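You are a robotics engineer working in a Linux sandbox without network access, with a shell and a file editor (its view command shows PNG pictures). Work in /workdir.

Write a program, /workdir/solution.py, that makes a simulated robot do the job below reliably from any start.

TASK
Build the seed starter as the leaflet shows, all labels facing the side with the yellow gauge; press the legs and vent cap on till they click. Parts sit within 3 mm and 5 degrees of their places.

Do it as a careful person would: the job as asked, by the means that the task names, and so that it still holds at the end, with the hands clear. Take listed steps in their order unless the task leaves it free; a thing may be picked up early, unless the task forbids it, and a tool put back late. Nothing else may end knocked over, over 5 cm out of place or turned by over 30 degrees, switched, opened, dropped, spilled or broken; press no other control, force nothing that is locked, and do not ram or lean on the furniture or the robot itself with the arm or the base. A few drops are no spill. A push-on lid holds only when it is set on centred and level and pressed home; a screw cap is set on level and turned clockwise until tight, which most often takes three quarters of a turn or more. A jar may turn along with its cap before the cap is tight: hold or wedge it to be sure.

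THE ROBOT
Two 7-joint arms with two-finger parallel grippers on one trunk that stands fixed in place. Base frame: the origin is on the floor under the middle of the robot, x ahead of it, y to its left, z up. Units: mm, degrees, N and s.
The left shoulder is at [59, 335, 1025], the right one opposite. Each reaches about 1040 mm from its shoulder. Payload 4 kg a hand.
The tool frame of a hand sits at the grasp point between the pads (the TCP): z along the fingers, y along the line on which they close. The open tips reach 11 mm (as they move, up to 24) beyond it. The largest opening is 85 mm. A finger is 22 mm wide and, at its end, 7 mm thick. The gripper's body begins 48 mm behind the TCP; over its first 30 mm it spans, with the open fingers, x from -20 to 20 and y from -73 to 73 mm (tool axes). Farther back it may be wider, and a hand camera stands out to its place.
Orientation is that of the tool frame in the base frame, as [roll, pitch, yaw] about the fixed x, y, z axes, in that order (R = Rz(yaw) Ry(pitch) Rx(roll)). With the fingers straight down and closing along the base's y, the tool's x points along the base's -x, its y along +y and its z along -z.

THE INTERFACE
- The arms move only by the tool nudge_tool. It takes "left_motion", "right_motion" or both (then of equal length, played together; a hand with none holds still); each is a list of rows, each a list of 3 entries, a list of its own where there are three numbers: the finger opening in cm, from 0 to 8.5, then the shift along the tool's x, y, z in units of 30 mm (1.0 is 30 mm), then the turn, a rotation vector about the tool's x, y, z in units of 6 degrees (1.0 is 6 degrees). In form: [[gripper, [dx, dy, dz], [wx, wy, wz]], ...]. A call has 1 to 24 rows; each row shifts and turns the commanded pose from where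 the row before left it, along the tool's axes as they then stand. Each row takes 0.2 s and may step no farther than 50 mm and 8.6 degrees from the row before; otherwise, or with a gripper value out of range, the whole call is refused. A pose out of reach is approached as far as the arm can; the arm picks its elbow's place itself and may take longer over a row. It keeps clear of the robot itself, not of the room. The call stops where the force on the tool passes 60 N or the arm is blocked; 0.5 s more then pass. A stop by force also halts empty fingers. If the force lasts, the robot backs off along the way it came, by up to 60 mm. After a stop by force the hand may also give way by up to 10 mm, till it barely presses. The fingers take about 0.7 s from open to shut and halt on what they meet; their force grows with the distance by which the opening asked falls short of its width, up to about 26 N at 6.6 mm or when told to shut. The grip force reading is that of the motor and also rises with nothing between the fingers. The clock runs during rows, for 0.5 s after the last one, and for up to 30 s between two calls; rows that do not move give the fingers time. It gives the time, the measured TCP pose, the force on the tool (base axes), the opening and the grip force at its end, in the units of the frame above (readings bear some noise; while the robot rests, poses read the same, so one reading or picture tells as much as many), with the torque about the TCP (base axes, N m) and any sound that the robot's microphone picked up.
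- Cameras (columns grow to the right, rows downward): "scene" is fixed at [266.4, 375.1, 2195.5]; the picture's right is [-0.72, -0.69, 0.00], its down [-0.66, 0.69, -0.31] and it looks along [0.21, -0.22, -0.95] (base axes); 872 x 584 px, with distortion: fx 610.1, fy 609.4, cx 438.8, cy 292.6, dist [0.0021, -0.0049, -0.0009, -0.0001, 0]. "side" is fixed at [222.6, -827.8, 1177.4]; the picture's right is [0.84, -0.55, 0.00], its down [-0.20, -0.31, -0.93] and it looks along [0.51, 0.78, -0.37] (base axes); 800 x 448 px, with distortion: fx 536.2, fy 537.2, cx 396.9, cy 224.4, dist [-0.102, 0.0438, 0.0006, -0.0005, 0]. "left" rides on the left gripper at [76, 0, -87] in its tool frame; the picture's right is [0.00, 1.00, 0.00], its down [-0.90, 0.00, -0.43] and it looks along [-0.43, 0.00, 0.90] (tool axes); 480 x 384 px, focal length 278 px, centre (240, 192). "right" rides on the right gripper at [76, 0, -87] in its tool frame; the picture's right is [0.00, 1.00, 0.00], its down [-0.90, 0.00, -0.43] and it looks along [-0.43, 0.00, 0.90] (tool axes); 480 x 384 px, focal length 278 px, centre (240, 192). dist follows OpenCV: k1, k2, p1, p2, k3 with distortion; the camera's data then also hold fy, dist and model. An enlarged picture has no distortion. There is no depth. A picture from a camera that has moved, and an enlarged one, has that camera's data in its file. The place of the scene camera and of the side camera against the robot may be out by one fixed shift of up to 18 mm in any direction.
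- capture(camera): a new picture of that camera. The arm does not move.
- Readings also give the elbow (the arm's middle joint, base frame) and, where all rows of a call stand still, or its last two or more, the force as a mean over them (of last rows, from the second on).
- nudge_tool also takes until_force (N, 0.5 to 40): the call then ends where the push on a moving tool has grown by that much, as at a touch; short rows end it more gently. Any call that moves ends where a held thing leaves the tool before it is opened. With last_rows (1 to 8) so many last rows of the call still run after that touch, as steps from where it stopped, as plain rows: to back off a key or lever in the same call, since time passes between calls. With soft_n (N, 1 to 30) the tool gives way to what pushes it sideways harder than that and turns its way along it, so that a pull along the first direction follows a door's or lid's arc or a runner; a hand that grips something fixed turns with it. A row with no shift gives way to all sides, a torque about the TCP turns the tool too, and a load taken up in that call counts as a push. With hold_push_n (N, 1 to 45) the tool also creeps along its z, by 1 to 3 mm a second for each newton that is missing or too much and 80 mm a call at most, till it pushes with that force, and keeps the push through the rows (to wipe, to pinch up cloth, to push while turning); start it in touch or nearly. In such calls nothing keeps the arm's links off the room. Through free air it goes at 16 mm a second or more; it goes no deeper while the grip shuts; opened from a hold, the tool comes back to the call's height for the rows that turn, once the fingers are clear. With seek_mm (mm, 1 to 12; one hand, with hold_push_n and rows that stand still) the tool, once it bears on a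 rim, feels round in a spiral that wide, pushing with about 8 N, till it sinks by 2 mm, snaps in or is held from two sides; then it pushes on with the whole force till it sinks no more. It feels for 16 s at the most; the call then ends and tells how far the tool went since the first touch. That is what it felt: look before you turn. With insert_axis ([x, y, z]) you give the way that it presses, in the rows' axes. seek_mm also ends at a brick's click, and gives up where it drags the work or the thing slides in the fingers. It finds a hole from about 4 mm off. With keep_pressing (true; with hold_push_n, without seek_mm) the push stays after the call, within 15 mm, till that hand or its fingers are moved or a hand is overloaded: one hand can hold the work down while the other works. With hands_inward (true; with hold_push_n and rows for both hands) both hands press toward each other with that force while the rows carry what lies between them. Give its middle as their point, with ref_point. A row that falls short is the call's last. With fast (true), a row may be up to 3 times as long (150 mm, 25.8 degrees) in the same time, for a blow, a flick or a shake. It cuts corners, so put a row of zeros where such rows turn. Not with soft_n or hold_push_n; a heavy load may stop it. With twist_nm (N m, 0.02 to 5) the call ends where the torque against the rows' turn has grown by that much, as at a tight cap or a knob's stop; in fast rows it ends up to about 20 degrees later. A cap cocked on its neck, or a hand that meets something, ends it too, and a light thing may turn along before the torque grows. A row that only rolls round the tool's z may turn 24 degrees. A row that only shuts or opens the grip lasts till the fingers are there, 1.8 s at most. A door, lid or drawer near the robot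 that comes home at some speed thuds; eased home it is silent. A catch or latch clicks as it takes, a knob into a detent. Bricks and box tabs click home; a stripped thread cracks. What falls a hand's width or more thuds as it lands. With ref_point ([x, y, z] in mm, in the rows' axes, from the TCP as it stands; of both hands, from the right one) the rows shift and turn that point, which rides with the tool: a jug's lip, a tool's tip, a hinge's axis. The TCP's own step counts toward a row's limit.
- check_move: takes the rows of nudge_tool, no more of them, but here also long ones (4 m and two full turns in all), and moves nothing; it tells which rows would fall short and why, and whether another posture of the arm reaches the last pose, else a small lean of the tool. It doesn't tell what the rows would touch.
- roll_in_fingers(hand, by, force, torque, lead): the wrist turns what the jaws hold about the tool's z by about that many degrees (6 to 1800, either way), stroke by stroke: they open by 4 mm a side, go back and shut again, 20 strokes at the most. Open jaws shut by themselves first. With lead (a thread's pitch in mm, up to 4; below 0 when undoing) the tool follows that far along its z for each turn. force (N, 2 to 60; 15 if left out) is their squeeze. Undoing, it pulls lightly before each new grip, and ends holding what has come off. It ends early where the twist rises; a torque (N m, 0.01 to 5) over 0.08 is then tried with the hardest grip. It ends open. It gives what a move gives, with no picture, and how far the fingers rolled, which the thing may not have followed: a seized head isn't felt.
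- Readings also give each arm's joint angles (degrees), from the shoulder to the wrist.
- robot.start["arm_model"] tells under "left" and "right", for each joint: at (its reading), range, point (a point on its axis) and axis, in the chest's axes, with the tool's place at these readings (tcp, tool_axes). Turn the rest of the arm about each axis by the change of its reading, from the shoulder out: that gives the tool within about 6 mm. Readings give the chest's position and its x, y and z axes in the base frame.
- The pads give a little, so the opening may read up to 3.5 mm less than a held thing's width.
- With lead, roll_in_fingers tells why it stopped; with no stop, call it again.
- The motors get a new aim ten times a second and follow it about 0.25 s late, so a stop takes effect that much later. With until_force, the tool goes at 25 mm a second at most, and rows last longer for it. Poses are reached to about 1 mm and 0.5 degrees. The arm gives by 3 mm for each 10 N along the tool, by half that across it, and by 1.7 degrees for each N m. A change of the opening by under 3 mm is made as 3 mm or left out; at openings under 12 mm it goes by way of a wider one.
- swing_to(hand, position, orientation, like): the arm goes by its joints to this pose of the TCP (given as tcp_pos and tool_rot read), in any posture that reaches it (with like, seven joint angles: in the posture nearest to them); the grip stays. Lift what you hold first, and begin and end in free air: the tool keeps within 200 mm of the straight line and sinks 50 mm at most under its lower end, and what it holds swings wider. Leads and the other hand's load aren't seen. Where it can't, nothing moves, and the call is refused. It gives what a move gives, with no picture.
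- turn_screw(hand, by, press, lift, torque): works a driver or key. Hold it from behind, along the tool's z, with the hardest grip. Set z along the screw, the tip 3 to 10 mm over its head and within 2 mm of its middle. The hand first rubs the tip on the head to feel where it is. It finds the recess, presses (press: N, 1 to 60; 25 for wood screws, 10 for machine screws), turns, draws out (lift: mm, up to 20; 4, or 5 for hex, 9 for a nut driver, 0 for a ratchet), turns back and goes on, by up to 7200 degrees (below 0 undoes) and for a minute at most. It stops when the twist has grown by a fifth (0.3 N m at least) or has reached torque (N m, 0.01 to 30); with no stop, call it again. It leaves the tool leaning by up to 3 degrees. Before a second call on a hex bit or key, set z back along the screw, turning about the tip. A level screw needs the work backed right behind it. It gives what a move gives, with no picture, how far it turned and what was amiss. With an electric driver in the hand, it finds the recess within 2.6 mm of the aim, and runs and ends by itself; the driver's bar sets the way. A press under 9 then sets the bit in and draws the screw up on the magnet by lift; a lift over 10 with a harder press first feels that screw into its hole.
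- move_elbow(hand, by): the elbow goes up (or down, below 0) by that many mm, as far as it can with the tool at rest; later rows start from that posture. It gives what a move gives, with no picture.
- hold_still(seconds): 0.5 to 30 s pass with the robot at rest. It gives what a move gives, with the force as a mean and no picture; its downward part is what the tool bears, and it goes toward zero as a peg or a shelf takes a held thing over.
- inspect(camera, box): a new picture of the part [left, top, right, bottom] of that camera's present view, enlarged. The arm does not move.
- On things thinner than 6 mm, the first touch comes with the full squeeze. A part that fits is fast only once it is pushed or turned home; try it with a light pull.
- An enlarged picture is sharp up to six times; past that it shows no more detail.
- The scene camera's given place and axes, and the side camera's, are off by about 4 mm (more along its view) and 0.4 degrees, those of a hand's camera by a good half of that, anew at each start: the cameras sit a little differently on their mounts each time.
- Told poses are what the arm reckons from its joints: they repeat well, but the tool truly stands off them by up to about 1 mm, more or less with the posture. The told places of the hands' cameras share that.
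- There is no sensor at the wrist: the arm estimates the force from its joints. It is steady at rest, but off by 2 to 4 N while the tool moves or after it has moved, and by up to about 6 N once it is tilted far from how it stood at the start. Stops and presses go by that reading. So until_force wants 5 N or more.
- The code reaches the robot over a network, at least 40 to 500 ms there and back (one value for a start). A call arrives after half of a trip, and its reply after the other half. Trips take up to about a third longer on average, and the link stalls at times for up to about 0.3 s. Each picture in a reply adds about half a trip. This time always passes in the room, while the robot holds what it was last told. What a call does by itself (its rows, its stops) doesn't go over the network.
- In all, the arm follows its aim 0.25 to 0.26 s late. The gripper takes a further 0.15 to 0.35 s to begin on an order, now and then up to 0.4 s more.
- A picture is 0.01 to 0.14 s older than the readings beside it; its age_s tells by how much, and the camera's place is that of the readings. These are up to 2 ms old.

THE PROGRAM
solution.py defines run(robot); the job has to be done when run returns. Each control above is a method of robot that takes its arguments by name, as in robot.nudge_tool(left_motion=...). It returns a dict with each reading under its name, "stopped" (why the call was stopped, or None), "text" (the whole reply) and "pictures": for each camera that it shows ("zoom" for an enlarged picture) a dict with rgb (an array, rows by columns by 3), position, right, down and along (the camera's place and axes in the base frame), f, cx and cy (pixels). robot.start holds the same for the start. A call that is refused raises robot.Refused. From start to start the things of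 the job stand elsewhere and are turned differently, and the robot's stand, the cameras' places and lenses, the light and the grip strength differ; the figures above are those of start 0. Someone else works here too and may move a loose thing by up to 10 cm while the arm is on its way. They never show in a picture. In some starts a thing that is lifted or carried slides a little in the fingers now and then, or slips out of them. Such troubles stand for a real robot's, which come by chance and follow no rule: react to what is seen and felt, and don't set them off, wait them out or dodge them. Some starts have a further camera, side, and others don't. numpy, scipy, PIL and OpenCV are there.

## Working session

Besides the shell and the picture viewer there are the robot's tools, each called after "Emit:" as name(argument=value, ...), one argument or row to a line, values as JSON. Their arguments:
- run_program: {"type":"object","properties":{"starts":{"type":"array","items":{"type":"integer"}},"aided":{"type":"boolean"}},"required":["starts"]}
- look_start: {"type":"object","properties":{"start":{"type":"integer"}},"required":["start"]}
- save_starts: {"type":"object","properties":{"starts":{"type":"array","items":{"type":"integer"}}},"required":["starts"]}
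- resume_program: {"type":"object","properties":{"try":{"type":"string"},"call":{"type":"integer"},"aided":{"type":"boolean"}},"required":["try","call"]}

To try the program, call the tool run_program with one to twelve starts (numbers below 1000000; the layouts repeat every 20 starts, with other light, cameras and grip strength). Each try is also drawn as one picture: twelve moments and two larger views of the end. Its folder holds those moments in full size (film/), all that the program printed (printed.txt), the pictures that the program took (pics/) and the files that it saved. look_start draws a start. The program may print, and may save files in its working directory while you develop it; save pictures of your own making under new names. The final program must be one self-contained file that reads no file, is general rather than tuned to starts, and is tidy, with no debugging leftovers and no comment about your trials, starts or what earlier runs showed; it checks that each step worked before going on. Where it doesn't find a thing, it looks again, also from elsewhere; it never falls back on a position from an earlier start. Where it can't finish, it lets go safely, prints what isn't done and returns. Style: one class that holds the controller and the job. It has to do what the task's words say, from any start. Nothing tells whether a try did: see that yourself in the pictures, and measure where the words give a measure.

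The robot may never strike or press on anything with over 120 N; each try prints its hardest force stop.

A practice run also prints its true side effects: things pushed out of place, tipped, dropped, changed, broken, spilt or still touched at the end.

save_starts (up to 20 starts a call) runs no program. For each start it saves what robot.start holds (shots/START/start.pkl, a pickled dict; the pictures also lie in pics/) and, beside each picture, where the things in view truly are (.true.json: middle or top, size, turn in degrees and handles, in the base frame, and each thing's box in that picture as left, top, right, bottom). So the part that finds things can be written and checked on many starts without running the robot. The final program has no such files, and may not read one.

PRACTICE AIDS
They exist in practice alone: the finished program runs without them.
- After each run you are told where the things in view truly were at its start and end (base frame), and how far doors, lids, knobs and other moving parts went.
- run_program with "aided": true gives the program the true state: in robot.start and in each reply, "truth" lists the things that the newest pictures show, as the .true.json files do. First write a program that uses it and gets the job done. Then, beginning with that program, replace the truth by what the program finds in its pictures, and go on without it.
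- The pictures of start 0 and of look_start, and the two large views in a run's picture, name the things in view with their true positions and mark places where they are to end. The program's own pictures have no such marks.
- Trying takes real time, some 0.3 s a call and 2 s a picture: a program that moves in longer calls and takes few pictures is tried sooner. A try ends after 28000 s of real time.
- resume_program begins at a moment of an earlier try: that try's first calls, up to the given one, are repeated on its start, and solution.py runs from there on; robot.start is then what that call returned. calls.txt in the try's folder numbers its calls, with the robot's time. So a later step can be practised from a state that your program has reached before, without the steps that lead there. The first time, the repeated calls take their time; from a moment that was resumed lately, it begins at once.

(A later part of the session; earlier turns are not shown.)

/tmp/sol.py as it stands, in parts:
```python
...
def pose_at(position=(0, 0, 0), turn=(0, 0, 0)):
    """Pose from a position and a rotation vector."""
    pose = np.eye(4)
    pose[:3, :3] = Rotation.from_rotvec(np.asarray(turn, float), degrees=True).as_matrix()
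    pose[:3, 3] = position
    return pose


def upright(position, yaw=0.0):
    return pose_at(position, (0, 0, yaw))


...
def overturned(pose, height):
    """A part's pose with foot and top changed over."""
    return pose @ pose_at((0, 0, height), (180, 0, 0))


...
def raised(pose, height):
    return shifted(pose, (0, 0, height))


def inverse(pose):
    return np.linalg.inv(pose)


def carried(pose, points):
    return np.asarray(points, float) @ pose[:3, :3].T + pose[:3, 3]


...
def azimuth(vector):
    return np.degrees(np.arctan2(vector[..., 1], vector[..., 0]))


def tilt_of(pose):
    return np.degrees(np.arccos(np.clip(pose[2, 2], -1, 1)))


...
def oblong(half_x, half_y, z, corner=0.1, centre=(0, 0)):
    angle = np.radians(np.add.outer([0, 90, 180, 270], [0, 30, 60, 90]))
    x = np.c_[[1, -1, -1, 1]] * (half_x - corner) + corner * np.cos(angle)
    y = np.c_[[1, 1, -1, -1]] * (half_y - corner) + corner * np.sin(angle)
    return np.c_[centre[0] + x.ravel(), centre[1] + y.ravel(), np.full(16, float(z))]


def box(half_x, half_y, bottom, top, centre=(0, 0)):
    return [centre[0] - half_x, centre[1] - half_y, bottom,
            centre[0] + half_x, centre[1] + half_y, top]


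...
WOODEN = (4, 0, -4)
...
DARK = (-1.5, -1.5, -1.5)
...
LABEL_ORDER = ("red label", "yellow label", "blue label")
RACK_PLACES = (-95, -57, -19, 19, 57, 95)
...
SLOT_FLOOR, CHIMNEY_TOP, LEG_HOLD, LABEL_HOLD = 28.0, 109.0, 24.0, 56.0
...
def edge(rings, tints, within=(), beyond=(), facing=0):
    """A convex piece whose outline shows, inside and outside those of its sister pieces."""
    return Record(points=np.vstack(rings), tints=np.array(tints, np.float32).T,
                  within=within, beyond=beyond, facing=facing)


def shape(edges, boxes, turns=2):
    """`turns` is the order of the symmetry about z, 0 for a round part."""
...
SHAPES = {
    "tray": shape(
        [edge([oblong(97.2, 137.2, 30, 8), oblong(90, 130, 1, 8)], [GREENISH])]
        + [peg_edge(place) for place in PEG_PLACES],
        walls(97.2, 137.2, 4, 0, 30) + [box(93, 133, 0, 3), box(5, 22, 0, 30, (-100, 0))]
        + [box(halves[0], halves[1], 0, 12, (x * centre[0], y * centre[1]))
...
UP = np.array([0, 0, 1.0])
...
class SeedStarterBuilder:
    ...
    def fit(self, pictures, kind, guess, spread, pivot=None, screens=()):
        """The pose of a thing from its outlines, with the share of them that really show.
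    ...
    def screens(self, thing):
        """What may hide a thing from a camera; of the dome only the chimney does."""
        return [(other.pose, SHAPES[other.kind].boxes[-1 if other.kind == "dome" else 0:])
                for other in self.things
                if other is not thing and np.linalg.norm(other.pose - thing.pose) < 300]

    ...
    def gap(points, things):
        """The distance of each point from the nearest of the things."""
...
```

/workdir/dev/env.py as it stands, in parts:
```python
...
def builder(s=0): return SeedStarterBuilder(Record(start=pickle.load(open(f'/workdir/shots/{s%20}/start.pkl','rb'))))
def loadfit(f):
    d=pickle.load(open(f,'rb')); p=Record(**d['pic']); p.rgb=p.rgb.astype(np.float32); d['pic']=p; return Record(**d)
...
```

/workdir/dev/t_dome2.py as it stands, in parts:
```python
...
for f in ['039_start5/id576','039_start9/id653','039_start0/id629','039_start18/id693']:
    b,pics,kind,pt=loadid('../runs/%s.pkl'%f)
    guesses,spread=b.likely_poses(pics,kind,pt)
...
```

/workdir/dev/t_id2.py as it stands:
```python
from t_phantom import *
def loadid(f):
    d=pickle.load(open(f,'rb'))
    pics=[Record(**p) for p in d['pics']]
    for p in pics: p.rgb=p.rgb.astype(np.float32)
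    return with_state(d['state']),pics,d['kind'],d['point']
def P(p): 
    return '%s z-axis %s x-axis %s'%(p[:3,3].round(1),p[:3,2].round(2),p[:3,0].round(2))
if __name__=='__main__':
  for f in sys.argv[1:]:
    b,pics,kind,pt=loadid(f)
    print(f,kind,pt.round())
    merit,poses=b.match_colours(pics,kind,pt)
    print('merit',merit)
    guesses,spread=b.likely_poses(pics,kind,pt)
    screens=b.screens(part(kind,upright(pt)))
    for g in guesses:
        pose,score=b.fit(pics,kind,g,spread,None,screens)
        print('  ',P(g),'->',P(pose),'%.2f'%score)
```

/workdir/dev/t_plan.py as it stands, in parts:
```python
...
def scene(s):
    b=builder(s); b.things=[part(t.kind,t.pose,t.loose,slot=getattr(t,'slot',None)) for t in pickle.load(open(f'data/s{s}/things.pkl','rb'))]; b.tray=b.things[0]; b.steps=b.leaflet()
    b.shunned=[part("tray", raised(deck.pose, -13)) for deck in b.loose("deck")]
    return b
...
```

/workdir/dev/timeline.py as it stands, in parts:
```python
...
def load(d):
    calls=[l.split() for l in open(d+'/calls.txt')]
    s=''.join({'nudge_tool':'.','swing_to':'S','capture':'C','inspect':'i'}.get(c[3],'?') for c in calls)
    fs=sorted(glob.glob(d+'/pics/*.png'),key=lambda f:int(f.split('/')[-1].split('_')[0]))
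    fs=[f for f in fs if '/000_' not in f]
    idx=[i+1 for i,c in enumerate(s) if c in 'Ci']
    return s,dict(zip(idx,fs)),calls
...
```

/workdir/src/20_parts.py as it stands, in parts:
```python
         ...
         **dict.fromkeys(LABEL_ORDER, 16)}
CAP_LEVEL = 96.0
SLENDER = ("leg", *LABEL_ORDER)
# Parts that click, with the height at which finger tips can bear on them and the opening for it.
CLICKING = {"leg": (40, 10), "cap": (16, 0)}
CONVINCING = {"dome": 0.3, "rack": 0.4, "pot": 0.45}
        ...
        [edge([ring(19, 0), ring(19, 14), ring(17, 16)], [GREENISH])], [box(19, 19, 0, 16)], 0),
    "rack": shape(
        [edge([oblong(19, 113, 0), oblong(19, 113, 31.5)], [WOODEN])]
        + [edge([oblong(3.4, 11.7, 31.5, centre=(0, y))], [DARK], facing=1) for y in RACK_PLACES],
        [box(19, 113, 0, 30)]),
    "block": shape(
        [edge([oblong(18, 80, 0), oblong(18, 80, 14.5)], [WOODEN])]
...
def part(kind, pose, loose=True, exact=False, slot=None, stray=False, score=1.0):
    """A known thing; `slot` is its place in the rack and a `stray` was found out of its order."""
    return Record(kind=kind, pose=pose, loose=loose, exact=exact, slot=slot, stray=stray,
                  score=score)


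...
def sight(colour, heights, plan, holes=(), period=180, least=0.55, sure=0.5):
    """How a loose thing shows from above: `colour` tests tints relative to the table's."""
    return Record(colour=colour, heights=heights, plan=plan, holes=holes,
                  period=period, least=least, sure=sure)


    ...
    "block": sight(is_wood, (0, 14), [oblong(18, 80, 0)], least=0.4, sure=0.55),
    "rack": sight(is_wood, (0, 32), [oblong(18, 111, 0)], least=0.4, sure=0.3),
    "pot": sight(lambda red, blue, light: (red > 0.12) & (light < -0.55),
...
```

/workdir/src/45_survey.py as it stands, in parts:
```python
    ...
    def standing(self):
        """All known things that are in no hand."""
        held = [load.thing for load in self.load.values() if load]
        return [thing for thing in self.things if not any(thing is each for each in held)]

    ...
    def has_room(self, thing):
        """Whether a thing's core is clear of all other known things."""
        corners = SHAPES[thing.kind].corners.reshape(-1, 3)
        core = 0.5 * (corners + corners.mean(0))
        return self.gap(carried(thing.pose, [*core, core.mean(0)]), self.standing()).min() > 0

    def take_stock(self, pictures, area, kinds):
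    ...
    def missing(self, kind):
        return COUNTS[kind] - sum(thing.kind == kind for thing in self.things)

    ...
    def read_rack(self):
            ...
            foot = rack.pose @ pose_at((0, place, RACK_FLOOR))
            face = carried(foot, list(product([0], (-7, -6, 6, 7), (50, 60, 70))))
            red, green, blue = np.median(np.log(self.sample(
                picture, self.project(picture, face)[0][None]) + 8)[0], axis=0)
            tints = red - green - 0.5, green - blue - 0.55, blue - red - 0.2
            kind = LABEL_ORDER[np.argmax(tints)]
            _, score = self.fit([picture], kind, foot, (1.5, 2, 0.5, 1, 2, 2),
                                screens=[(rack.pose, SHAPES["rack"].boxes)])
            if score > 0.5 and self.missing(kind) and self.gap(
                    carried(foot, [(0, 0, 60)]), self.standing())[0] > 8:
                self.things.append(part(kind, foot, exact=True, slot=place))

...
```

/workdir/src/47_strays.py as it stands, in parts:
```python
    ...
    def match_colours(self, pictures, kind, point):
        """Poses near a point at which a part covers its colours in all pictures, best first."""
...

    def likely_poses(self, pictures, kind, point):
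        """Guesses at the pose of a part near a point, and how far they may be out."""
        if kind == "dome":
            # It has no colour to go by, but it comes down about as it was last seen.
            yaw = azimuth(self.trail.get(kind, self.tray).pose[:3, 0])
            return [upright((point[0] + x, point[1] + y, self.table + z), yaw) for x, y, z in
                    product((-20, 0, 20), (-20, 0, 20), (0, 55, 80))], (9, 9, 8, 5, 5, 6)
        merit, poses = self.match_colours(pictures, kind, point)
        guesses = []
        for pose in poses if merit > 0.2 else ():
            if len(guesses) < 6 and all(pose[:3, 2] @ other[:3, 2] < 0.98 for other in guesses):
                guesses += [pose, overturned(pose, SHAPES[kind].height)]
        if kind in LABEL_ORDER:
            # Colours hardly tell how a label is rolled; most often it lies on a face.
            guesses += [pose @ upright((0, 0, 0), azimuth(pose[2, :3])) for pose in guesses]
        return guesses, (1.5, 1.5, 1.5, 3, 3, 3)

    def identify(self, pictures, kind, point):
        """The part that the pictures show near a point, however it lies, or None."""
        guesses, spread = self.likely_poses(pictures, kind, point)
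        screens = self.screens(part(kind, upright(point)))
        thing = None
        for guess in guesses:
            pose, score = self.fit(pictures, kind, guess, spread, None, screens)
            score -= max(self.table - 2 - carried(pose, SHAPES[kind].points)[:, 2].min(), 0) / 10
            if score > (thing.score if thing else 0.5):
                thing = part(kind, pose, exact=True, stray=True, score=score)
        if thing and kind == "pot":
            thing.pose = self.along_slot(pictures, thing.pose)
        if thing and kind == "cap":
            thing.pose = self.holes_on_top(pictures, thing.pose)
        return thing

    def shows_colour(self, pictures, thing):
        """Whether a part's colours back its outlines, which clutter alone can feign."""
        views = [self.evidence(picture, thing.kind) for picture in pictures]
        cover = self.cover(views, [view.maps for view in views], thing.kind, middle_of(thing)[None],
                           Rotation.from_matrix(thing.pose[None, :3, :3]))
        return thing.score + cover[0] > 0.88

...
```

```bash
cd /workdir && cp -r src /tmp/src_before && python - <<'EOF'
import re
p='src/47_strays.py'; s=open(p).read()
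old=s[s.index("    def likely_poses("):s.index("    def identify(")]
new='''    def dome_poses(self, pictures, point, spread):
        """The dome has no colour to go by, but comes down about as it was last seen, or leans."""
        yaw = azimuth(self.trail.get("dome", self.tray).pose[:3, 0])
        fits = [self.fit(pictures, "dome", upright(np.r_[point[:2], self.table] + shift, yaw),
                         spread) for shift in product((-20, 0, 20), (-20, 0, 20), (0, 55, 80))]
        top = pose_at((0, 0, CHIMNEY_TOP))
        return [pose @ top @ pose_at(turn=lean) @ inverse(top)
                for pose, _ in sorted(fits, key=lambda found: -found[1])[:5]
                for lean in product((-12, 0, 12), (-12, 0, 12), [0])]

    def afloat(self, kind, pose):
        """A pose raised out of the known things that it reaches into by a little."""
        points = carried(pose, SHAPES[kind].points)
        return raised(pose, next((rise for rise in range(12) if self.gap(
            points + rise * UP, self.standing()).min() > 0), 0))

    def likely_poses(self, pictures, kind, point):
        """Guesses at the pose of a part near a point, and how far they may be out."""
        if kind == "dome":
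            spread = 9, 9, 8, 5, 5, 6
            return self.dome_poses(pictures, point, spread), spread
        merit, poses = self.match_colours(pictures, kind, point)
        guesses = []
        for pose in poses if merit > 0.2 else ():
            if len(guesses) < 6 and all(pose[:3, 2] @ other[:3, 2] < 0.98 for other in guesses):
                guesses += [pose, overturned(pose, SHAPES[kind].height)]
        if kind in LABEL_ORDER:
            # Colours hardly tell how a label is rolled; most often it lies on a face.
            guesses += [self.afloat(kind, pose @ upright((0, 0, 0), azimuth(pose[2, :3])))
                        for pose in guesses]
        return guesses, (1.5, 1.5, 1.5, 3, 3, 3)

'''
s=s.replace(old,new); open(p,'w').write(s)
p='src/45_survey.py'; s=open(p).read()
assert "if score > 0.5 and self.missing(kind) and self.gap(" in s
s=s.replace("if score > 0.5 and self.missing(kind) and self.gap(","if score > 0.7 and self.missing(kind) and self.gap(")
open(p,'w').write(s)
EOF
cd dev && cat > t_id3.py <<'EOF'
from t_id2 import *
for f in sys.argv[1:]:
    b,pics,kind,pt=loadid(f)
    t0=time.time(); t=b.identify(pics,kind,pt)
    print(f.split('runs/')[1],kind,'%.0fs'%(time.time()-t0), t and (P(t.pose),round(float(t.score),2),'room',bool(b.has_room(t)),'colour',kind=='dome' or bool(b.shows_colour(pics,t))),flush=True)
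EOF
(python t_id3.py ../runs/039_start5/id{576,616,660,706}.pkl ../runs/039_start9/id{653,692}.pkl ../runs/039_start0/id629.pkl ../runs/039_start1/id537.pkl ../runs/039_start12/id557.pkl ../runs/039_start18/id693.pkl > /tmp/a.txt &  python t_id3.py ../runs/039_start13/id{467,478,510,517,550,558,762,839}.pkl > /tmp/b.txt; wait); cat /tmp/a.txt /tmp/b.txt | cut -c1-220
```

```text
039_start5/id576.pkl dome 18s ('[547.9  53.8 796.9] z-axis [-0.21  0.33  0.92] x-axis [-0.78 -0.62  0.04]', 0.77, 'room', True, 'colour', True)
039_start5/id616.pkl dome 12s ('[547.8  53.8 796.7] z-axis [-0.21  0.33  0.92] x-axis [-0.78 -0.62  0.04]', 0.78, 'room', True, 'colour', True)
039_start5/id660.pkl dome 12s ('[547.8  53.5 796.8] z-axis [-0.21  0.33  0.92] x-axis [-0.78 -0.62  0.05]', 0.77, 'room', True, 'colour', True)
039_start5/id706.pkl dome 11s ('[547.6  53.7 796.8] z-axis [-0.21  0.33  0.92] x-axis [-0.78 -0.62  0.05]', 0.75, 'room', True, 'colour', True)
039_start9/id653.pkl dome 12s None
039_start9/id692.pkl dome 11s ('[501.2 106.9 792. ] z-axis [-0.16  0.15  0.98] x-axis [-0.98 -0.09 -0.15]', 0.77, 'room', True, 'colour', True)
039_start0/id629.pkl dome 12s ('[702.8  65.8 812.7] z-axis [-0.14  0.31  0.94] x-axis [0.99 0.08 0.12]', 0.76, 'room', True, 'colour', True)
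039_start1/id537.pkl dome 13s ('[610.9   8.8 801.6] z-axis [-0.01  0.04  1.  ] x-axis [-1.    0.07 -0.02]', 0.81, 'room', True, 'colour', True)
039_start12/id557.pkl dome 12s ('[640.4 245.9 779.1] z-axis [-0.24  0.19  0.95] x-axis [ 0.96 -0.08  0.26]', 0.78, 'room', True, 'colour', True)
039_start18/id693.pkl dome 11s ('[598.3 288.7 771.3] z-axis [-0.01  0.26  0.96] x-axis [1.   0.05 0.  ]', 0.7, 'room', True, 'colour', True)
039_start13/id467.pkl yellow label 1s ('[ 630.6 -228.7  771.4] z-axis [-0.04  1.    0.03] x-axis [ 0.08 -0.03  1.  ]', 0.56, 'room', True, 'colour', True)
039_start13/id478.pkl yellow label 2s None
039_start13/id510.pkl yellow label 2s None
039_start13/id517.pkl yellow label 2s None
039_start13/id550.pkl yellow label 2s ('[ 630.4 -230.4  771.8] z-axis [-0.03  1.   -0.01] x-axis [-0.01  0.01  1.  ]', 0.72, 'room', False, 'colour', True)
039_start13/id558.pkl yellow label 2s None
039_start13/id762.pkl yellow label 2s ('[ 627.4 -148.3  768.3] z-axis [ 0.03 -1.   -0.  ] x-axis [-0.05 -0.    1.  ]', 0.87, 'room', False, 'colour', True)
039_start13/id839.pkl yellow label 2s ('[752.8  70.2 802.2] z-axis [ 0.02 -0.    1.  ] x-axis [ 1.    0.01 -0.02]', 0.97, 'room', True, 'colour', True)
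```

```bash
cd /workdir && python - <<'EOF'
import json,glob
j=json.load(open(glob.glob('shots/13/pics/*scene.true.json')[0]))
for t in (j if isinstance(j,list) else j.get('things',j)): print(t)
EOF
cd dev; python t_id2.py ../runs/039_start13/id{467,478,510,762}.pkl | cut -c1-200; python - <<'EOF'
import sys; sys.argv=['x']
from t_id2 import *
for n in (467,478,762):
    b,pics,kind,pt=loadid('../runs/039_start13/id%d.pkl'%n)
    print(b.table,[(t.kind,t.slot,t.pose[:3,3].round(1)) for t in b.things if t.kind=='rack' or 'label' in t.kind])
EOF
```

```text
{'name': 'pot deck', 'centre': [872.0, -328.0, 760.0], 'size': [241.0, 159.0, 13.0], 'yaw': -41.0, 'tilt': 4, 'foot_top_z': [744.0, 776.0], 'box': [342, 87, 440, 189]}
{'name': 'sown pot', 'centre': [633.0, 467.0, 770.0], 'size': [50.0, 50.0, 61.0], 'yaw': 4.0, 'tilt': 0, 'foot_top_z': [740.0, 801.0], 'box': [386, 447, 411, 474]}
{'name': 'sown pot', 'centre': [547.0, 368.0, 770.0], 'size': [50.0, 50.0, 61.0], 'yaw': -91.0, 'tilt': 0, 'foot_top_z': [740.0, 801.0], 'box': [433, 412, 459, 439]}
{'name': 'sown pot', 'centre': [646.0, 281.0, 770.0], 'size': [50.0, 50.0, 61.0], 'yaw': 19.0, 'tilt': 0, 'foot_top_z': [740.0, 801.0], 'box': [402, 365, 426, 389]}
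{'name': 'sown pot', 'centre': [772.0, 292.0, 770.0], 'size': [50.0, 50.0, 61.0], 'yaw': -167.0, 'tilt': 0, 'foot_top_z': [740.0, 801.0], 'box': [350, 358, 372, 380]}
{'name': 'sown pot', 'centre': [561.0, 558.0, 770.0], 'size': [50.0, 50.0, 61.0], 'yaw': 42.0, 'tilt': 0, 'foot_top_z': [740.0, 801.0], 'box': [405, 494, 434, 527]}
{'name': 'sown pot', 'centre': [563.0, 149.0, 770.0], 'size': [50.0, 50.0, 61.0], 'yaw': -63.0, 'tilt': 0, 'foot_top_z': [740.0, 801.0], 'box': [449, 319, 474, 344]}
{'name': 'red pot label', 'centre': [644.0, -274.0, 786.0], 'size': [18.0, 2.0, 80.0], 'yaw': -89.0, 'tilt': 2, 'foot_top_z': [746.0, 826.0], 'box': [467, 159, 470, 177]}
{'name': 'yellow pot label', 'centre': [642.0, -160.0, 786.0], 'size': [18.0, 2.0, 80.0], 'yaw': -89.0, 'tilt': 2, 'foot_top_z': [746.0, 826.0], 'box': [458, 199, 461, 216]}
{'name': 'blue pot label', 'centre': [643.0, -236.0, 786.0], 'size': [18.0, 2.0, 80.0], 'yaw': -89.0, 'tilt': 2, 'foot_top_z': [746.0, 826.0], 'box': [465, 172, 467, 190]}
{'name': 'red pot label', 'centre': [642.0, -198.0, 786.0], 'size': [18.0, 2.0, 80.0], 'yaw': -89.0, 'tilt': 2, 'foot_top_z': [746.0, 826.0], 'box': [462, 186, 464, 203]}
{'name': 'yellow pot label', 'centre': [645.0, -312.0, 786.0], 'size': [18.0, 2.0, 80.0], 'yaw': -89.0, 'tilt': 2, 'foot_top_z': [746.0, 826.0], 'box': [470, 146, 473, 164]}
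{'name': 'blue pot label', 'centre': [646.0, -350.0, 786.0], 'size': [18.0, 2.0, 80.0], 'yaw': -89.0, 'tilt': 2, 'foot_top_z': [746.0, 826.0], 'box': [473, 133, 476, 152]}
{'name': 'humidity dome', 'centre': [837.0, 462.0, 794.0], 'size': [232.0, 150.0, 109.0], 'yaw': 91.0, 'tilt': 0, 'foot_top_z': [740.0, 849.0], 'box': [270, 378, 361, 491]}
{'name': 'deck leg', 'centre': [544.0, -90.0, 748.0], 'size': [16.0, 16.0, 50.0], 'yaw': 118.0, 'tilt': 90, 'foot_top_z': [740.0, 756.0], 'box': [483, 238, 493, 257]}
{'name': 'deck leg', 'centre': [544.0, 59.0, 748.0], 'size': [16.0, 16.0, 50.0], 'yaw': -159.0, 'tilt': 90, 'foot_top_z': [740.0, 756.0], 'box': [466, 298, 479, 306]}
../runs/039_start13/id467.pkl yellow label [ 629. -165.  771.]
merit 1.5485435374711147
   [ 627.8 -148.7  767.2] z-axis [ 0.03 -1.   -0.03] x-axis [ 0.17  0.04 -0.98] -> [ 627.8 -148.7  767.2] z-axis [ 0.03 -1.   -0.03] x-axis [ 0.17  0.04 -0.98] 0.00
   [ 630.5 -228.6  764.6] z-axis [-0.03  1.    0.03] x-axis [ 0.17  0.04 -0.98] -> [ 630.5 -228.6  764.6] z-axis [-0.03  1.    0.03] x-axis [ 0.17  0.04 -0.98] 0.00
   [ 627.8 -148.7  775.2] z-axis [ 0.03 -1.   -0.03] x-axis [ 0.   -0.03  1.  ] -> [ 627.8 -148.7  775.2] z-axis [ 0.03 -1.   -0.03] x-axis [ 0.   -0.03  1.  ] 0.00
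   [ 630.5 -228.6  772.6] z-axis [-0.03  1.    0.03] x-axis [ 0.   -0.03  1.  ] -> [ 630.7 -229.1  771.4] z-axis [-0.04  1.    0.02] x-axis [ 0.05 -0.02  1.  ] 0.52
../runs/039_start13/id478.pkl yellow label [ 630. -214.  771.]
merit 1.5969233265593927
   [ 628.4 -148.1  765.5] z-axis [ 0.02 -1.    0.01] x-axis [ 0.11 -0.01 -0.99] -> [ 628.4 -148.1  765.5] z-axis [ 0.02 -1.    0.01] x-axis [ 0.11 -0.01 -0.99] 0.00
   [ 629.9 -228.1  766.6] z-axis [-0.02  1.   -0.01] x-axis [ 0.11 -0.01 -0.99] -> [ 629.9 -228.1  766.6] z-axis [-0.02  1.   -0.01] x-axis [ 0.11 -0.01 -0.99] 0.00
   [ 628.4 -148.1  772.5] z-axis [ 0.02 -1.    0.01] x-axis [-0.    0.01  1.  ] -> [ 628.4 -148.1  772.5] z-axis [ 0.02 -1.    0.01] x-axis [-0.    0.01  1.  ] 0.00
   [ 629.9 -228.1  773.6] z-axis [-0.02  1.   -0.01] x-axis [-0.    0.01  1.  ] -> [ 629.9 -228.1  773.6] z-axis [-0.02  1.   -0.01] x-axis [-0.    0.01  1.  ] 0.00
../runs/039_start13/id510.pkl yellow label [ 630. -214.  771.]
merit 1.5112620535868408
   [ 627.9 -149.6  767.4] z-axis [ 0.03 -1.    0.01] x-axis [-0.06 -0.02 -1.  ] -> [ 627.9 -149.6  767.4] z-axis [ 0.03 -1.    0.01] x-axis [-0.06 -0.02 -1.  ] 0.00
   [ 630.5 -229.5  768.5] z-axis [-0.03  1.   -0.01] x-axis [-0.06 -0.02 -1.  ] -> [ 630.5 -229.5  768.5] z-axis [-0.03  1.   -0.01] x-axis [-0.06 -0.02 -1.  ] 0.00
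   [ 627.9 -149.6  772.4] z-axis [ 0.03 -1.    0.01] x-axis [-0.    0.01  1.  ] -> [ 627.9 -149.6  772.4] z-axis [ 0.03 -1.    0.01] x-axis [-0.    0.01  1.  ] 0.00
   [ 630.5 -229.5  773.5] z-axis [-0.03  1.   -0.01] x-axis [-0.    0.01  1.  ] -> [ 630.5 -229.5  773.5] z-axis [-0.03  1.   -0.01] x-axis [-0.    0.01  1.  ] 0.00
../runs/039_start13/id762.pkl yellow label [ 628. -165.  771.]
merit 1.5225285951039569
   [ 628.  -148.3  766. ] z-axis [ 0.03 -1.    0.01] x-axis [ 0.16 -0.   -0.99] -> [ 627.3 -148.8  768. ] z-axis [ 0.03 -1.   -0.  ] x-axis [ 0.19  0.01 -0.98] 0.81
   [ 630.1 -228.3  766.6] z-axis [-0.03  1.   -0.01] x-axis [ 0.16 -0.   -0.99] -> [ 629.7 -228.9  767.5] z-axis [-0.03  1.    0.01] x-axis [ 0.05  0.01 -1.  ] 0.92
   [ 628.  -148.3  773. ] z-axis [ 0.03 -1.    0.01] x-axis [-0.    0.01  1.  ] -> [ 627.4 -148.   768.4] z-axis [ 0.03 -1.   -0.  ] x-axis [-0.05 -0.    1.  ] 0.92
   [ 630.1 -228.3  773.6] z-axis [-0.03  1.   -0.01] x-axis [-0.    0.01  1.  ] -> [ 629.7 -229.3  769.2] z-axis [-0.03  1.   -0.02] x-axis [-0.04  0.02  1.  ] 0.82
741.0189510121547 [('rack', None, array([ 641.2, -254.5,  741. ])), ('blue label', -95, array([ 644.2, -349.5,  747. ])), ('yellow label', -57, array([ 643. , -311.5,  747. ])), ('red label', -19, array([ 641.8, -273.5,  747. ])), ('blue label', 19, array([ 640.6, -235.5,  747. ])), ('red label', None, array([750.2, 128.9, 773. ]))]
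741.0189510121547 [('rack', None, array([ 641.2, -254.5,  741. ])), ('blue label', -95, array([ 644.2, -349.5,  747. ])), ('yellow label', -57, array([ 643. , -311.5,  747. ])), ('red label', -19, array([ 641.8, -273.5,  747. ])), ('blue label', 19, array([ 640.6, -235.5,  747. ])), ('red label', None, array([750.2, 128.9, 773. ]))]
741.0189510121547 [('rack', None, array([ 641.9, -255.6,  741. ])), ('red label', None, array([750.2, 128.9, 773. ])), ('blue label', -95, array([ 644.6, -350.5,  747. ])), ('yellow label', -57, array([ 643.5, -312.5,  747. ])), ('red label', -19, array([ 642.4, -274.5,  747. ]))]
```

```bash
cd /workdir/dev && cat > t_rack2.py <<'EOF'
import sys; a=sys.argv[1:]; sys.argv=['x']
from t_id2 import *
sets=[]
for f in ['039_start13/id467','039_start13/id478','039_start13/id762','039_start9/id510']:
    b,pics,kind,pt=loadid('../runs/%s.pkl'%f); sets.append((b,pics))
def model(h,hx,hy,sx,sy):
    return shape([edge([oblong(hx, hy, 0), oblong(hx, hy, h)], [WOODEN])]+[edge([oblong(sx, sy, h, centre=(0, y))], [DARK], facing=1) for y in RACK_PLACES],[box(19,113,0,h)])
def score(v):
    SHAPES['rack']=model(*v); out=[]
    for b,pics in sets:
        r=[t for t in b.things if t.kind=='rack'][0]
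        pose,s=b.fit(pics,'rack',r.pose,(2,3,0.3,0.2,0.2,1),None,b.screens(r)); out.append(s)
    return np.mean(out),np.round(out,2)
v=[31.5,19,113,3.4,11.7]; print(v,score(v))
for rnd in range(2):
    for i,opts in enumerate([(24,25,26,27,28,30),(17,18,19,20,21),(111,112,113,114,115,116),(2.4,2.8,3.2,3.6),(10.5,11,11.5,12)]):
        res=[]
        for o in opts:
            w=list(v); w[i]=o; res.append((round(score(w)[0],3),o))
        v[i]=max(res)[1]; print(i,[(o,float(s)) for s,o in res])
    print(v,score(v))
EOF
python t_rack2.py
```

```text
[31.5, 19, 113, 3.4, 11.7] (np.float64(0.5244987642925825), array([0.42, 0.34, 0.44, 0.9 ]))
0 [(24, 0.571), (25, 0.596), (26, 0.602), (27, 0.607), (28, 0.634), (30, 0.591)]
1 [(17, 0.491), (18, 0.526), (19, 0.634), (20, 0.708), (21, 0.56)]
2 [(111, 0.693), (112, 0.697), (113, 0.708), (114, 0.746), (115, 0.724), (116, 0.673)]
3 [(2.4, 0.633), (2.8, 0.647), (3.2, 0.716), (3.6, 0.755)]
4 [(10.5, 0.644), (11, 0.687), (11.5, 0.741), (12, 0.752)]
[28, 20, 114, 3.6, 12] (np.float64(0.7524824467212563), array([0.54, 0.78, 0.7 , 0.99]))
0 [(24, 0.729), (25, 0.758), (26, 0.764), (27, 0.768), (28, 0.752), (30, 0.633)]
1 [(17, 0.506), (18, 0.57), (19, 0.632), (20, 0.768), (21, 0.611)]
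2 [(111, 0.716), (112, 0.714), (113, 0.729), (114, 0.768), (115, 0.748), (116, 0.732)]
3 [(2.4, 0.621), (2.8, 0.668), (3.2, 0.756), (3.6, 0.768)]
4 [(10.5, 0.699), (11, 0.714), (11.5, 0.755), (12, 0.768)]
[27, 20, 114, 3.6, 12] (np.float64(0.768156972219728), array([0.59, 0.79, 0.7 , 0.99]))
```

```bash
cd /workdir/dev && cat > t_rack3.py <<'EOF'
import sys; a=sys.argv[1:]; sys.argv=['x']
from env import *
import re
data={}
for log in sorted(glob.glob('/workdir/runs/020*/log.txt')+glob.glob('/workdir/runs/029*/log.txt')):
    L=[]
    for l in open(log):
        g=re.match(r'\s+f(\d+) rack ',l)
        if g and os.path.exists(log[:-7]+'f%s.pkl'%g.group(1)):
            d=loadfit(log[:-7]+'f%s.pkl'%g.group(1))
            if d.pic.camera!='scene': L.append(d)
    if L: data[log.split('/')[-2]]=L[:5]
print(len(data),sum(map(len,data.values())),vars(L[0]).keys())
b=builder()
def model(h,hx,hy,sx,sy):
    return shape([edge([oblong(hx, hy, 0), oblong(hx, hy, h)], [WOODEN])]+[edge([oblong(sx, sy, h, centre=(0, y))], [DARK], facing=1) for y in RACK_PLACES],[box(19,113,0,h)])
def score(v):
    SHAPES['rack']=model(*v); out=[]; sd=[]
    for k,L in data.items():
        ps=[]
        for d in L:
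            pose,s=b.fit([d.pic],'rack',d.guess,d.spread,None,d.screens); out.append(s); ps.append(pose[:2,3])
        sd.append(np.median(abs(np.array(ps)-np.median(ps,0)),0))
    return round(float(np.mean(out)),3),round(float(np.min(out)),2),np.mean(sd,0).round(2)
for v in eval(a[0]): print(v,score(v),flush=True)
EOF
(python t_rack3.py "[(31.5,19,113,3.4,11.7),(26,20,114,3.6,12),(27,20,114,3.6,12),(28,20,114,3.6,12),(25,20,114,3.6,12),(26,20,115,3.6,12)]" > /tmp/a.txt & python t_rack3.py "[(26,20,114,3.3,12),(26,20,114,4,12),(26,20,114,3.6,11.6),(26,20,114,3.6,12.4),(26,19.6,114,3.6,12),(26,20.4,114,3.6,12)]" > /tmp/b.txt; wait); cat /tmp/a.txt /tmp/b.txt
```

```text
24 120 dict_keys(['pic', 'kind', 'guess', 'spread', 'pivot', 'screens', 'pose'])
(31.5, 19, 113, 3.4, 11.7) (0.754, 0.53, array([0.43, 0.63]))
(26, 20, 114, 3.6, 12) (0.877, 0.6, array([0.22, 0.19]))
(27, 20, 114, 3.6, 12) (0.871, 0.6, array([0.25, 0.18]))
(28, 20, 114, 3.6, 12) (0.864, 0.6, array([0.28, 0.19]))
(25, 20, 114, 3.6, 12) (0.88, 0.6, array([0.19, 0.2 ]))
(26, 20, 115, 3.6, 12) (0.858, 0.6, array([0.2 , 0.19]))
24 120 dict_keys(['pic', 'kind', 'guess', 'spread', 'pivot', 'screens', 'pose'])
(26, 20, 114, 3.3, 12) (0.881, 0.6, array([0.28, 0.19]))
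(26, 20, 114, 4, 12) (0.812, 0.58, array([0.25, 0.18]))
(26, 20, 114, 3.6, 11.6) (0.877, 0.6, array([0.23, 0.2 ]))
(26, 20, 114, 3.6, 12.4) (0.835, 0.6, array([0.21, 0.22]))
(26, 19.6, 114, 3.6, 12) (0.883, 0.6, array([0.21, 0.21]))
(26, 20.4, 114, 3.6, 12) (0.862, 0.56, array([0.25, 0.17]))
```

```bash
cd /workdir && python - <<'EOF'
p='src/20_parts.py'; s=open(p).read()
old=s[s.index('    "rack": shape('):s.index('    "block": shape(')]
new='''    "rack": shape(
        [edge([oblong(19.8, 114, 0), oblong(19.8, 114, 26)], [WOODEN])]
        + [edge([oblong(3.5, 11.8, 26, centre=(0, y))], [DARK], facing=1) for y in RACK_PLACES],
        [box(20, 114, 0, 26)]),
'''
s=s.replace(old,new)
assert 'sight(is_wood, (0, 32), [oblong(18, 111, 0)]' in s
s=s.replace('sight(is_wood, (0, 32), [oblong(18, 111, 0)]','sight(is_wood, (0, 26), [oblong(18, 111, 0)]')
open(p,'w').write(s)
EOF
cd dev; python t_id2.py ../runs/039_start13/id{467,478,510,762}.pkl | cut -c1-200; python t_id3.py ../runs/039_start13/id{467,478,510,517,550,558,762}.pkl | cut -c1-220; ls
```

```text
../runs/039_start13/id467.pkl yellow label [ 629. -165.  771.]
merit 1.5612613104034359
   [ 627.9 -148.8  765.5] z-axis [ 0.03 -1.    0.02] x-axis [ 0.17 -0.01 -0.99] -> [ 627.9 -149.3  766.1] z-axis [ 0.02 -1.    0.01] x-axis [ 0.15 -0.01 -0.99] 0.95
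   [ 630.6 -228.7  766.8] z-axis [-0.03  1.   -0.02] x-axis [ 0.17 -0.01 -0.99] -> [ 631.3 -229.2  764.1] z-axis [-0.06  1.    0.04] x-axis [ 0.16  0.05 -0.99] 0.67
   [ 627.9 -148.8  768.5] z-axis [ 0.03 -1.    0.02] x-axis [-0.    0.02  1.  ] -> [ 628.4 -149.2  767.8] z-axis [ 0.03 -1.   -0.01] x-axis [ 0.16 -0.    0.99] 0.74
   [ 630.6 -228.7  769.8] z-axis [-0.03  1.   -0.02] x-axis [-0.    0.02  1.  ] -> [ 629.7 -229.2  768. ] z-axis [-0.03  1.   -0.  ] x-axis [0.03 0.   1.  ] 0.69
../runs/039_start13/id478.pkl yellow label [ 630. -214.  771.]
merit 1.583245538331901
   [ 628.2 -148.9  765.1] z-axis [ 0.02 -1.    0.01] x-axis [ 0.1  -0.01 -0.99] -> [ 627.1 -148.4  767.6] z-axis [ 0.03 -1.   -0.01] x-axis [ 0.13  0.02 -0.99] 0.97
   [ 630.1 -228.9  766.1] z-axis [-0.02  1.   -0.01] x-axis [ 0.1  -0.01 -0.99] -> [ 629.7 -228.6  766.9] z-axis [-0.03  1.    0.  ] x-axis [ 0.15  0.   -0.99] 0.78
   [ 628.2 -148.9  769.1] z-axis [ 0.02 -1.    0.01] x-axis [-0.    0.01  1.  ] -> [ 627.5 -148.1  767.3] z-axis [ 0.03 -1.   -0.  ] x-axis [-0.05 -0.    1.  ] 0.97
   [ 630.1 -228.9  770.1] z-axis [-0.02  1.   -0.01] x-axis [-0.    0.01  1.  ] -> [ 630.  -229.9  767.1] z-axis [-0.04  1.    0.02] x-axis [-0.02 -0.02  1.  ] 0.69
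../runs/039_start13/id510.pkl yellow label [ 630. -214.  771.]
merit 1.5039151769765187
   [ 627.8 -148.2  765.5] z-axis [ 0.03 -1.    0.02] x-axis [ 0.13 -0.01 -0.99] -> [ 627.8 -148.2  765.5] z-axis [ 0.03 -1.    0.02] x-axis [ 0.13 -0.01 -0.99] 0.00
   [ 630.5 -228.1  766.8] z-axis [-0.03  1.   -0.02] x-axis [ 0.13 -0.01 -0.99] -> [ 630.5 -228.1  766.8] z-axis [-0.03  1.   -0.02] x-axis [ 0.13 -0.01 -0.99] 0.00
   [ 627.8 -148.2  768.5] z-axis [ 0.03 -1.    0.02] x-axis [-0.    0.02  1.  ] -> [ 628.2 -148.6  767.1] z-axis [ 0.03 -1.    0.01] x-axis [0.04 0.01 1.  ] 0.95
   [ 630.5 -228.1  769.8] z-axis [-0.03  1.   -0.02] x-axis [-0.    0.02  1.  ] -> [ 630.5 -228.1  769.8] z-axis [-0.03  1.   -0.02] x-axis [-0.    0.02  1.  ] 0.00
../runs/039_start13/id762.pkl yellow label [ 628. -165.  771.]
merit 1.5191005936577864
   [ 628.1 -147.9  766.3] z-axis [ 0.03 -1.   -0.02] x-axis [ 0.42  0.03 -0.91] -> [ 628.  -147.8  765.9] z-axis [ 0.03 -1.   -0.02] x-axis [ 0.4   0.03 -0.92] 0.91
   [ 630.4 -227.9  764.7] z-axis [-0.03  1.    0.02] x-axis [ 0.42  0.03 -0.91] -> [ 630.6 -231.7  765.9] z-axis [-0.04  1.   -0.02] x-axis [ 0.41 -0.   -0.91] 0.81
   [ 628.1 -147.9  770.3] z-axis [ 0.03 -1.   -0.02] x-axis [ 0.   -0.02  1.  ] -> [ 627.5 -147.9  768. ] z-axis [ 0.03 -1.   -0.01] x-axis [ 0.04 -0.01  1.  ] 0.82
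   [ 630.4 -227.9  768.7] z-axis [-0.03  1.    0.02] x-axis [ 0.   -0.02  1.  ] -> [ 629.9 -228.7  769. ] z-axis [-0.03  1.   -0.03] x-axis [0.06 0.03 1.  ] 0.67
039_start13/id467.pkl yellow label 1s ('[ 628.3 -147.4  765. ] z-axis [ 0.03 -1.   -0.  ] x-axis [ 0.25  0.01 -0.97]', 0.96, 'room', False, 'colour', True)
039_start13/id478.pkl yellow label 1s ('[ 627.6 -148.1  766.9] z-axis [ 0.03 -1.    0.  ] x-axis [ 0.1  -0.   -0.99]', 0.97, 'room', False, 'colour', True)
039_start13/id510.pkl yellow label 1s ('[ 628.1 -148.3  765.4] z-axis [ 0.03 -1.   -0.02] x-axis [ 0.36  0.03 -0.93]', 0.93, 'room', False, 'colour', True)
039_start13/id517.pkl yellow label 1s ('[ 626.4 -148.1  768.4] z-axis [ 0.04 -1.   -0.03] x-axis [ 0.27  0.04 -0.96]', 0.99, 'room', False, 'colour', True)
039_start13/id550.pkl yellow label 1s ('[ 628.8 -147.7  763.7] z-axis [ 0.02 -1.    0.01] x-axis [ 0.32 -0.   -0.95]', 0.99, 'room', False, 'colour', True)
039_start13/id558.pkl yellow label 1s ('[ 627.7 -148.5  767.4] z-axis [ 0.03 -1.   -0.  ] x-axis [ 0.03 -0.    1.  ]', 0.76, 'room', False, 'colour', True)
039_start13/id762.pkl yellow label 1s ('[ 627.5 -147.9  768.1] z-axis [ 0.03 -1.   -0.01] x-axis [ 0.04 -0.01  1.  ]', 0.82, 'room', False, 'colour', True)
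ba.py
base.py
build.py
colors.py
dimlib.py
dims.py
dims2.py
dims3.py
dims4.py
env.py
ev.sh
gripview.py
hook.py
last.sh
mkresume.py
mont.py
ortho.py
refine.py
solution_029.py
solution_final1.py
sub.py
t_cap.py
t_cap2.py
t_dome.py
t_dome2.py
t_feat.py
t_id.py
t_id2.py
t_id3.py
t_inhand.py
t_legs.py
t_none.py
t_ph2.py
t_phantom.py
t_plan.py
t_press.py
t_rack2.py
t_rack3.py
t_refit.py
t_scene.py
t_slide.py
t_stock.py
timeline.py
x_cap.py
x_dome.py
x_drop.py
x_few.py
x_flat.py
x_lab.py
x_survey.py
```

```bash
cd /workdir && python - <<'EOF'
p='src/47_strays.py'; s=open(p).read()
old=s[s.index("    def afloat("):s.index("    def likely_poses(")]
s=s.replace(old,'')
s=s.replace('''            guesses += [self.afloat(kind, pose @ upright((0, 0, 0), azimuth(pose[2, :3])))
                        for pose in guesses]
''','''            guesses += [pose @ upright((0, 0, 0), azimuth(pose[2, :3])) for pose in guesses]
''')
s=s.replace('''        screens = self.screens(part(kind, upright(point)))
        thing = None
''','''        screens = [(raised(pose, -SINKAGE), boxes)
                   for pose, boxes in self.screens(part(kind, upright(point)))]
        thing = None
''')
open(p,'w').write(s)
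p='src/45_survey.py'; s=open(p).read()
old='''        return self.gap(carried(thing.pose, [*core, core.mean(0)]), self.standing()).min() > 0
'''
new='''        points = carried(raised(thing.pose, SINKAGE), [*core, core.mean(0)])
        return self.gap(points, self.standing()).min() > 0
'''
assert old in s
s=s.replace(old,new); open(p,'w').write(s)
p='src/20_parts.py'; s=open(p).read()
s=s.replace('''CAP_LEVEL = 96.0
''','''CAP_LEVEL = 96.0
# How far a thing may seem to reach into what it lies on.
SINKAGE = 4.0
''')
open(p,'w').write(s)
EOF
cd dev; python t_id3.py ../runs/039_start13/id{467,478,510,517,550,558,762,839,897}.pkl | cut -c1-220
```

```text
039_start13/id467.pkl yellow label 1s ('[ 627.8 -149.1  767.5] z-axis [ 0.02 -1.    0.  ] x-axis [0.03 0.   1.  ]', 0.73, 'room', True, 'colour', True)
039_start13/id478.pkl yellow label 1s ('[ 627.6 -148.3  767.8] z-axis [ 0.03 -1.   -0.01] x-axis [-0.02  0.01 -1.  ]', 0.97, 'room', True, 'colour', True)
039_start13/id510.pkl yellow label 1s ('[ 628.  -148.7  767. ] z-axis [ 0.03 -1.    0.  ] x-axis [ 0.02  0.   -1.  ]', 0.96, 'room', True, 'colour', True)
039_start13/id517.pkl yellow label 1s ('[ 627.6 -148.4  768. ] z-axis [ 0.03 -1.   -0.01] x-axis [ 0.04  0.01 -1.  ]', 0.8, 'room', True, 'colour', True)
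039_start13/id550.pkl yellow label 1s ('[ 628.1 -148.5  766.6] z-axis [ 0.03 -1.    0.  ] x-axis [0.03 0.   1.  ]', 0.94, 'room', True, 'colour', True)
039_start13/id558.pkl yellow label 1s ('[ 627.9 -148.5  767.7] z-axis [ 0.03 -1.   -0.01] x-axis [ 0.11  0.01 -0.99]', 0.89, 'room', True, 'colour', True)
039_start13/id762.pkl yellow label 1s ('[ 627.6 -148.1  767.9] z-axis [ 0.03 -1.   -0.01] x-axis [-0.01 -0.01  1.  ]', 0.83, 'room', True, 'colour', True)
039_start13/id839.pkl yellow label 1s ('[752.7  70.2 802.1] z-axis [ 0.02 -0.    1.  ] x-axis [ 1.    0.   -0.02]', 0.97, 'room', True, 'colour', True)
039_start13/id897.pkl yellow label 1s ('[751.7  69.2 803.8] z-axis [ 0.04 -0.    1.  ] x-axis [-1.    0.    0.04]', 0.94, 'room', True, 'colour', True)
```

```bash
cd /workdir/dev && cat > t_id4.py <<'EOF'
import sys; half=int(sys.argv[1]); sys.argv=['x']
from t_id2 import *
import re
cases=[]
for log in sorted(glob.glob('/workdir/runs/0[23]*/log.txt')):
    for l in open(log):
        g=re.match(r"\s+IDENT (.*) @(\d+) \('\[([-\d.]+) ([-\d.]+) ([-\d.]+) \| yaw ([-\d.]+) tilt ([-\d.]+)\]', (?:np.float64\()?([\d.]+)",l)
        f=g and log[:-7]+'id%s.pkl'%g.group(2)
        if g and os.path.exists(f) and g.group(1)!='dome': cases.append((f,g))
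n=0
for f,g in cases[half::2]:
    try: b,pics,kind,pt=loadid(f)
    except Exception as e: print('skip',f,e); continue
    t=b.identify(pics,kind,pt); old=np.array([float(g.group(i)) for i in (3,4,5)]); n+=1
    ok=t and b.has_room(t) and b.shows_colour(pics,t)
    if not ok or np.linalg.norm(t.pose[:3,3]-old)>3:
        print(f.split('runs/')[1],kind,'old',old,g.group(7),g.group(8),'new',t and (t.pose[:3,3].round(1),tilt_of(t.pose).round(),round(float(t.score),2),bool(b.has_room(t)),bool(b.shows_colour(pics,t))),flush=True)
print('n',n)
EOF
(python t_id4.py 0 > /tmp/a.txt 2>&1 & python t_id4.py 1 > /tmp/b.txt 2>&1; wait); cat /tmp/a.txt /tmp/b.txt | cut -c1-200
```

```text
020_start16/id246.pkl deck old [ 826.  -340.4  752.3] 5.7 0.8 new None
037_start40/id755.pkl cap old [576.  330.3 743.2] 1.7 0.92 new (array([576. , 329.9, 759.1]), np.float64(179.0), 0.92, True, True)
039_start13/id762.pkl yellow label old [ 629.6 -229.4  767. ] 89.2 0.7 new (array([ 627.6, -148.1,  767.9]), np.float64(91.0), 0.83, True, True)
n 45
039_start1/id236.pkl deck old [ 762.1 -256.3  752.4] 5.5 0.77 new None
039_start12/id249.pkl deck old [787.5 -42.8 764.8] 12.5 0.76 new (array([787.5, -42.8, 764.8]), np.float64(12.0), 0.76, False, True)
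039_start18/id301.pkl deck old [599.2   7.8 794.2] 13.5 0.65 new (array([596.8, -50.2, 779.7]), np.float64(14.0), 0.82, True, True)
n 44
```

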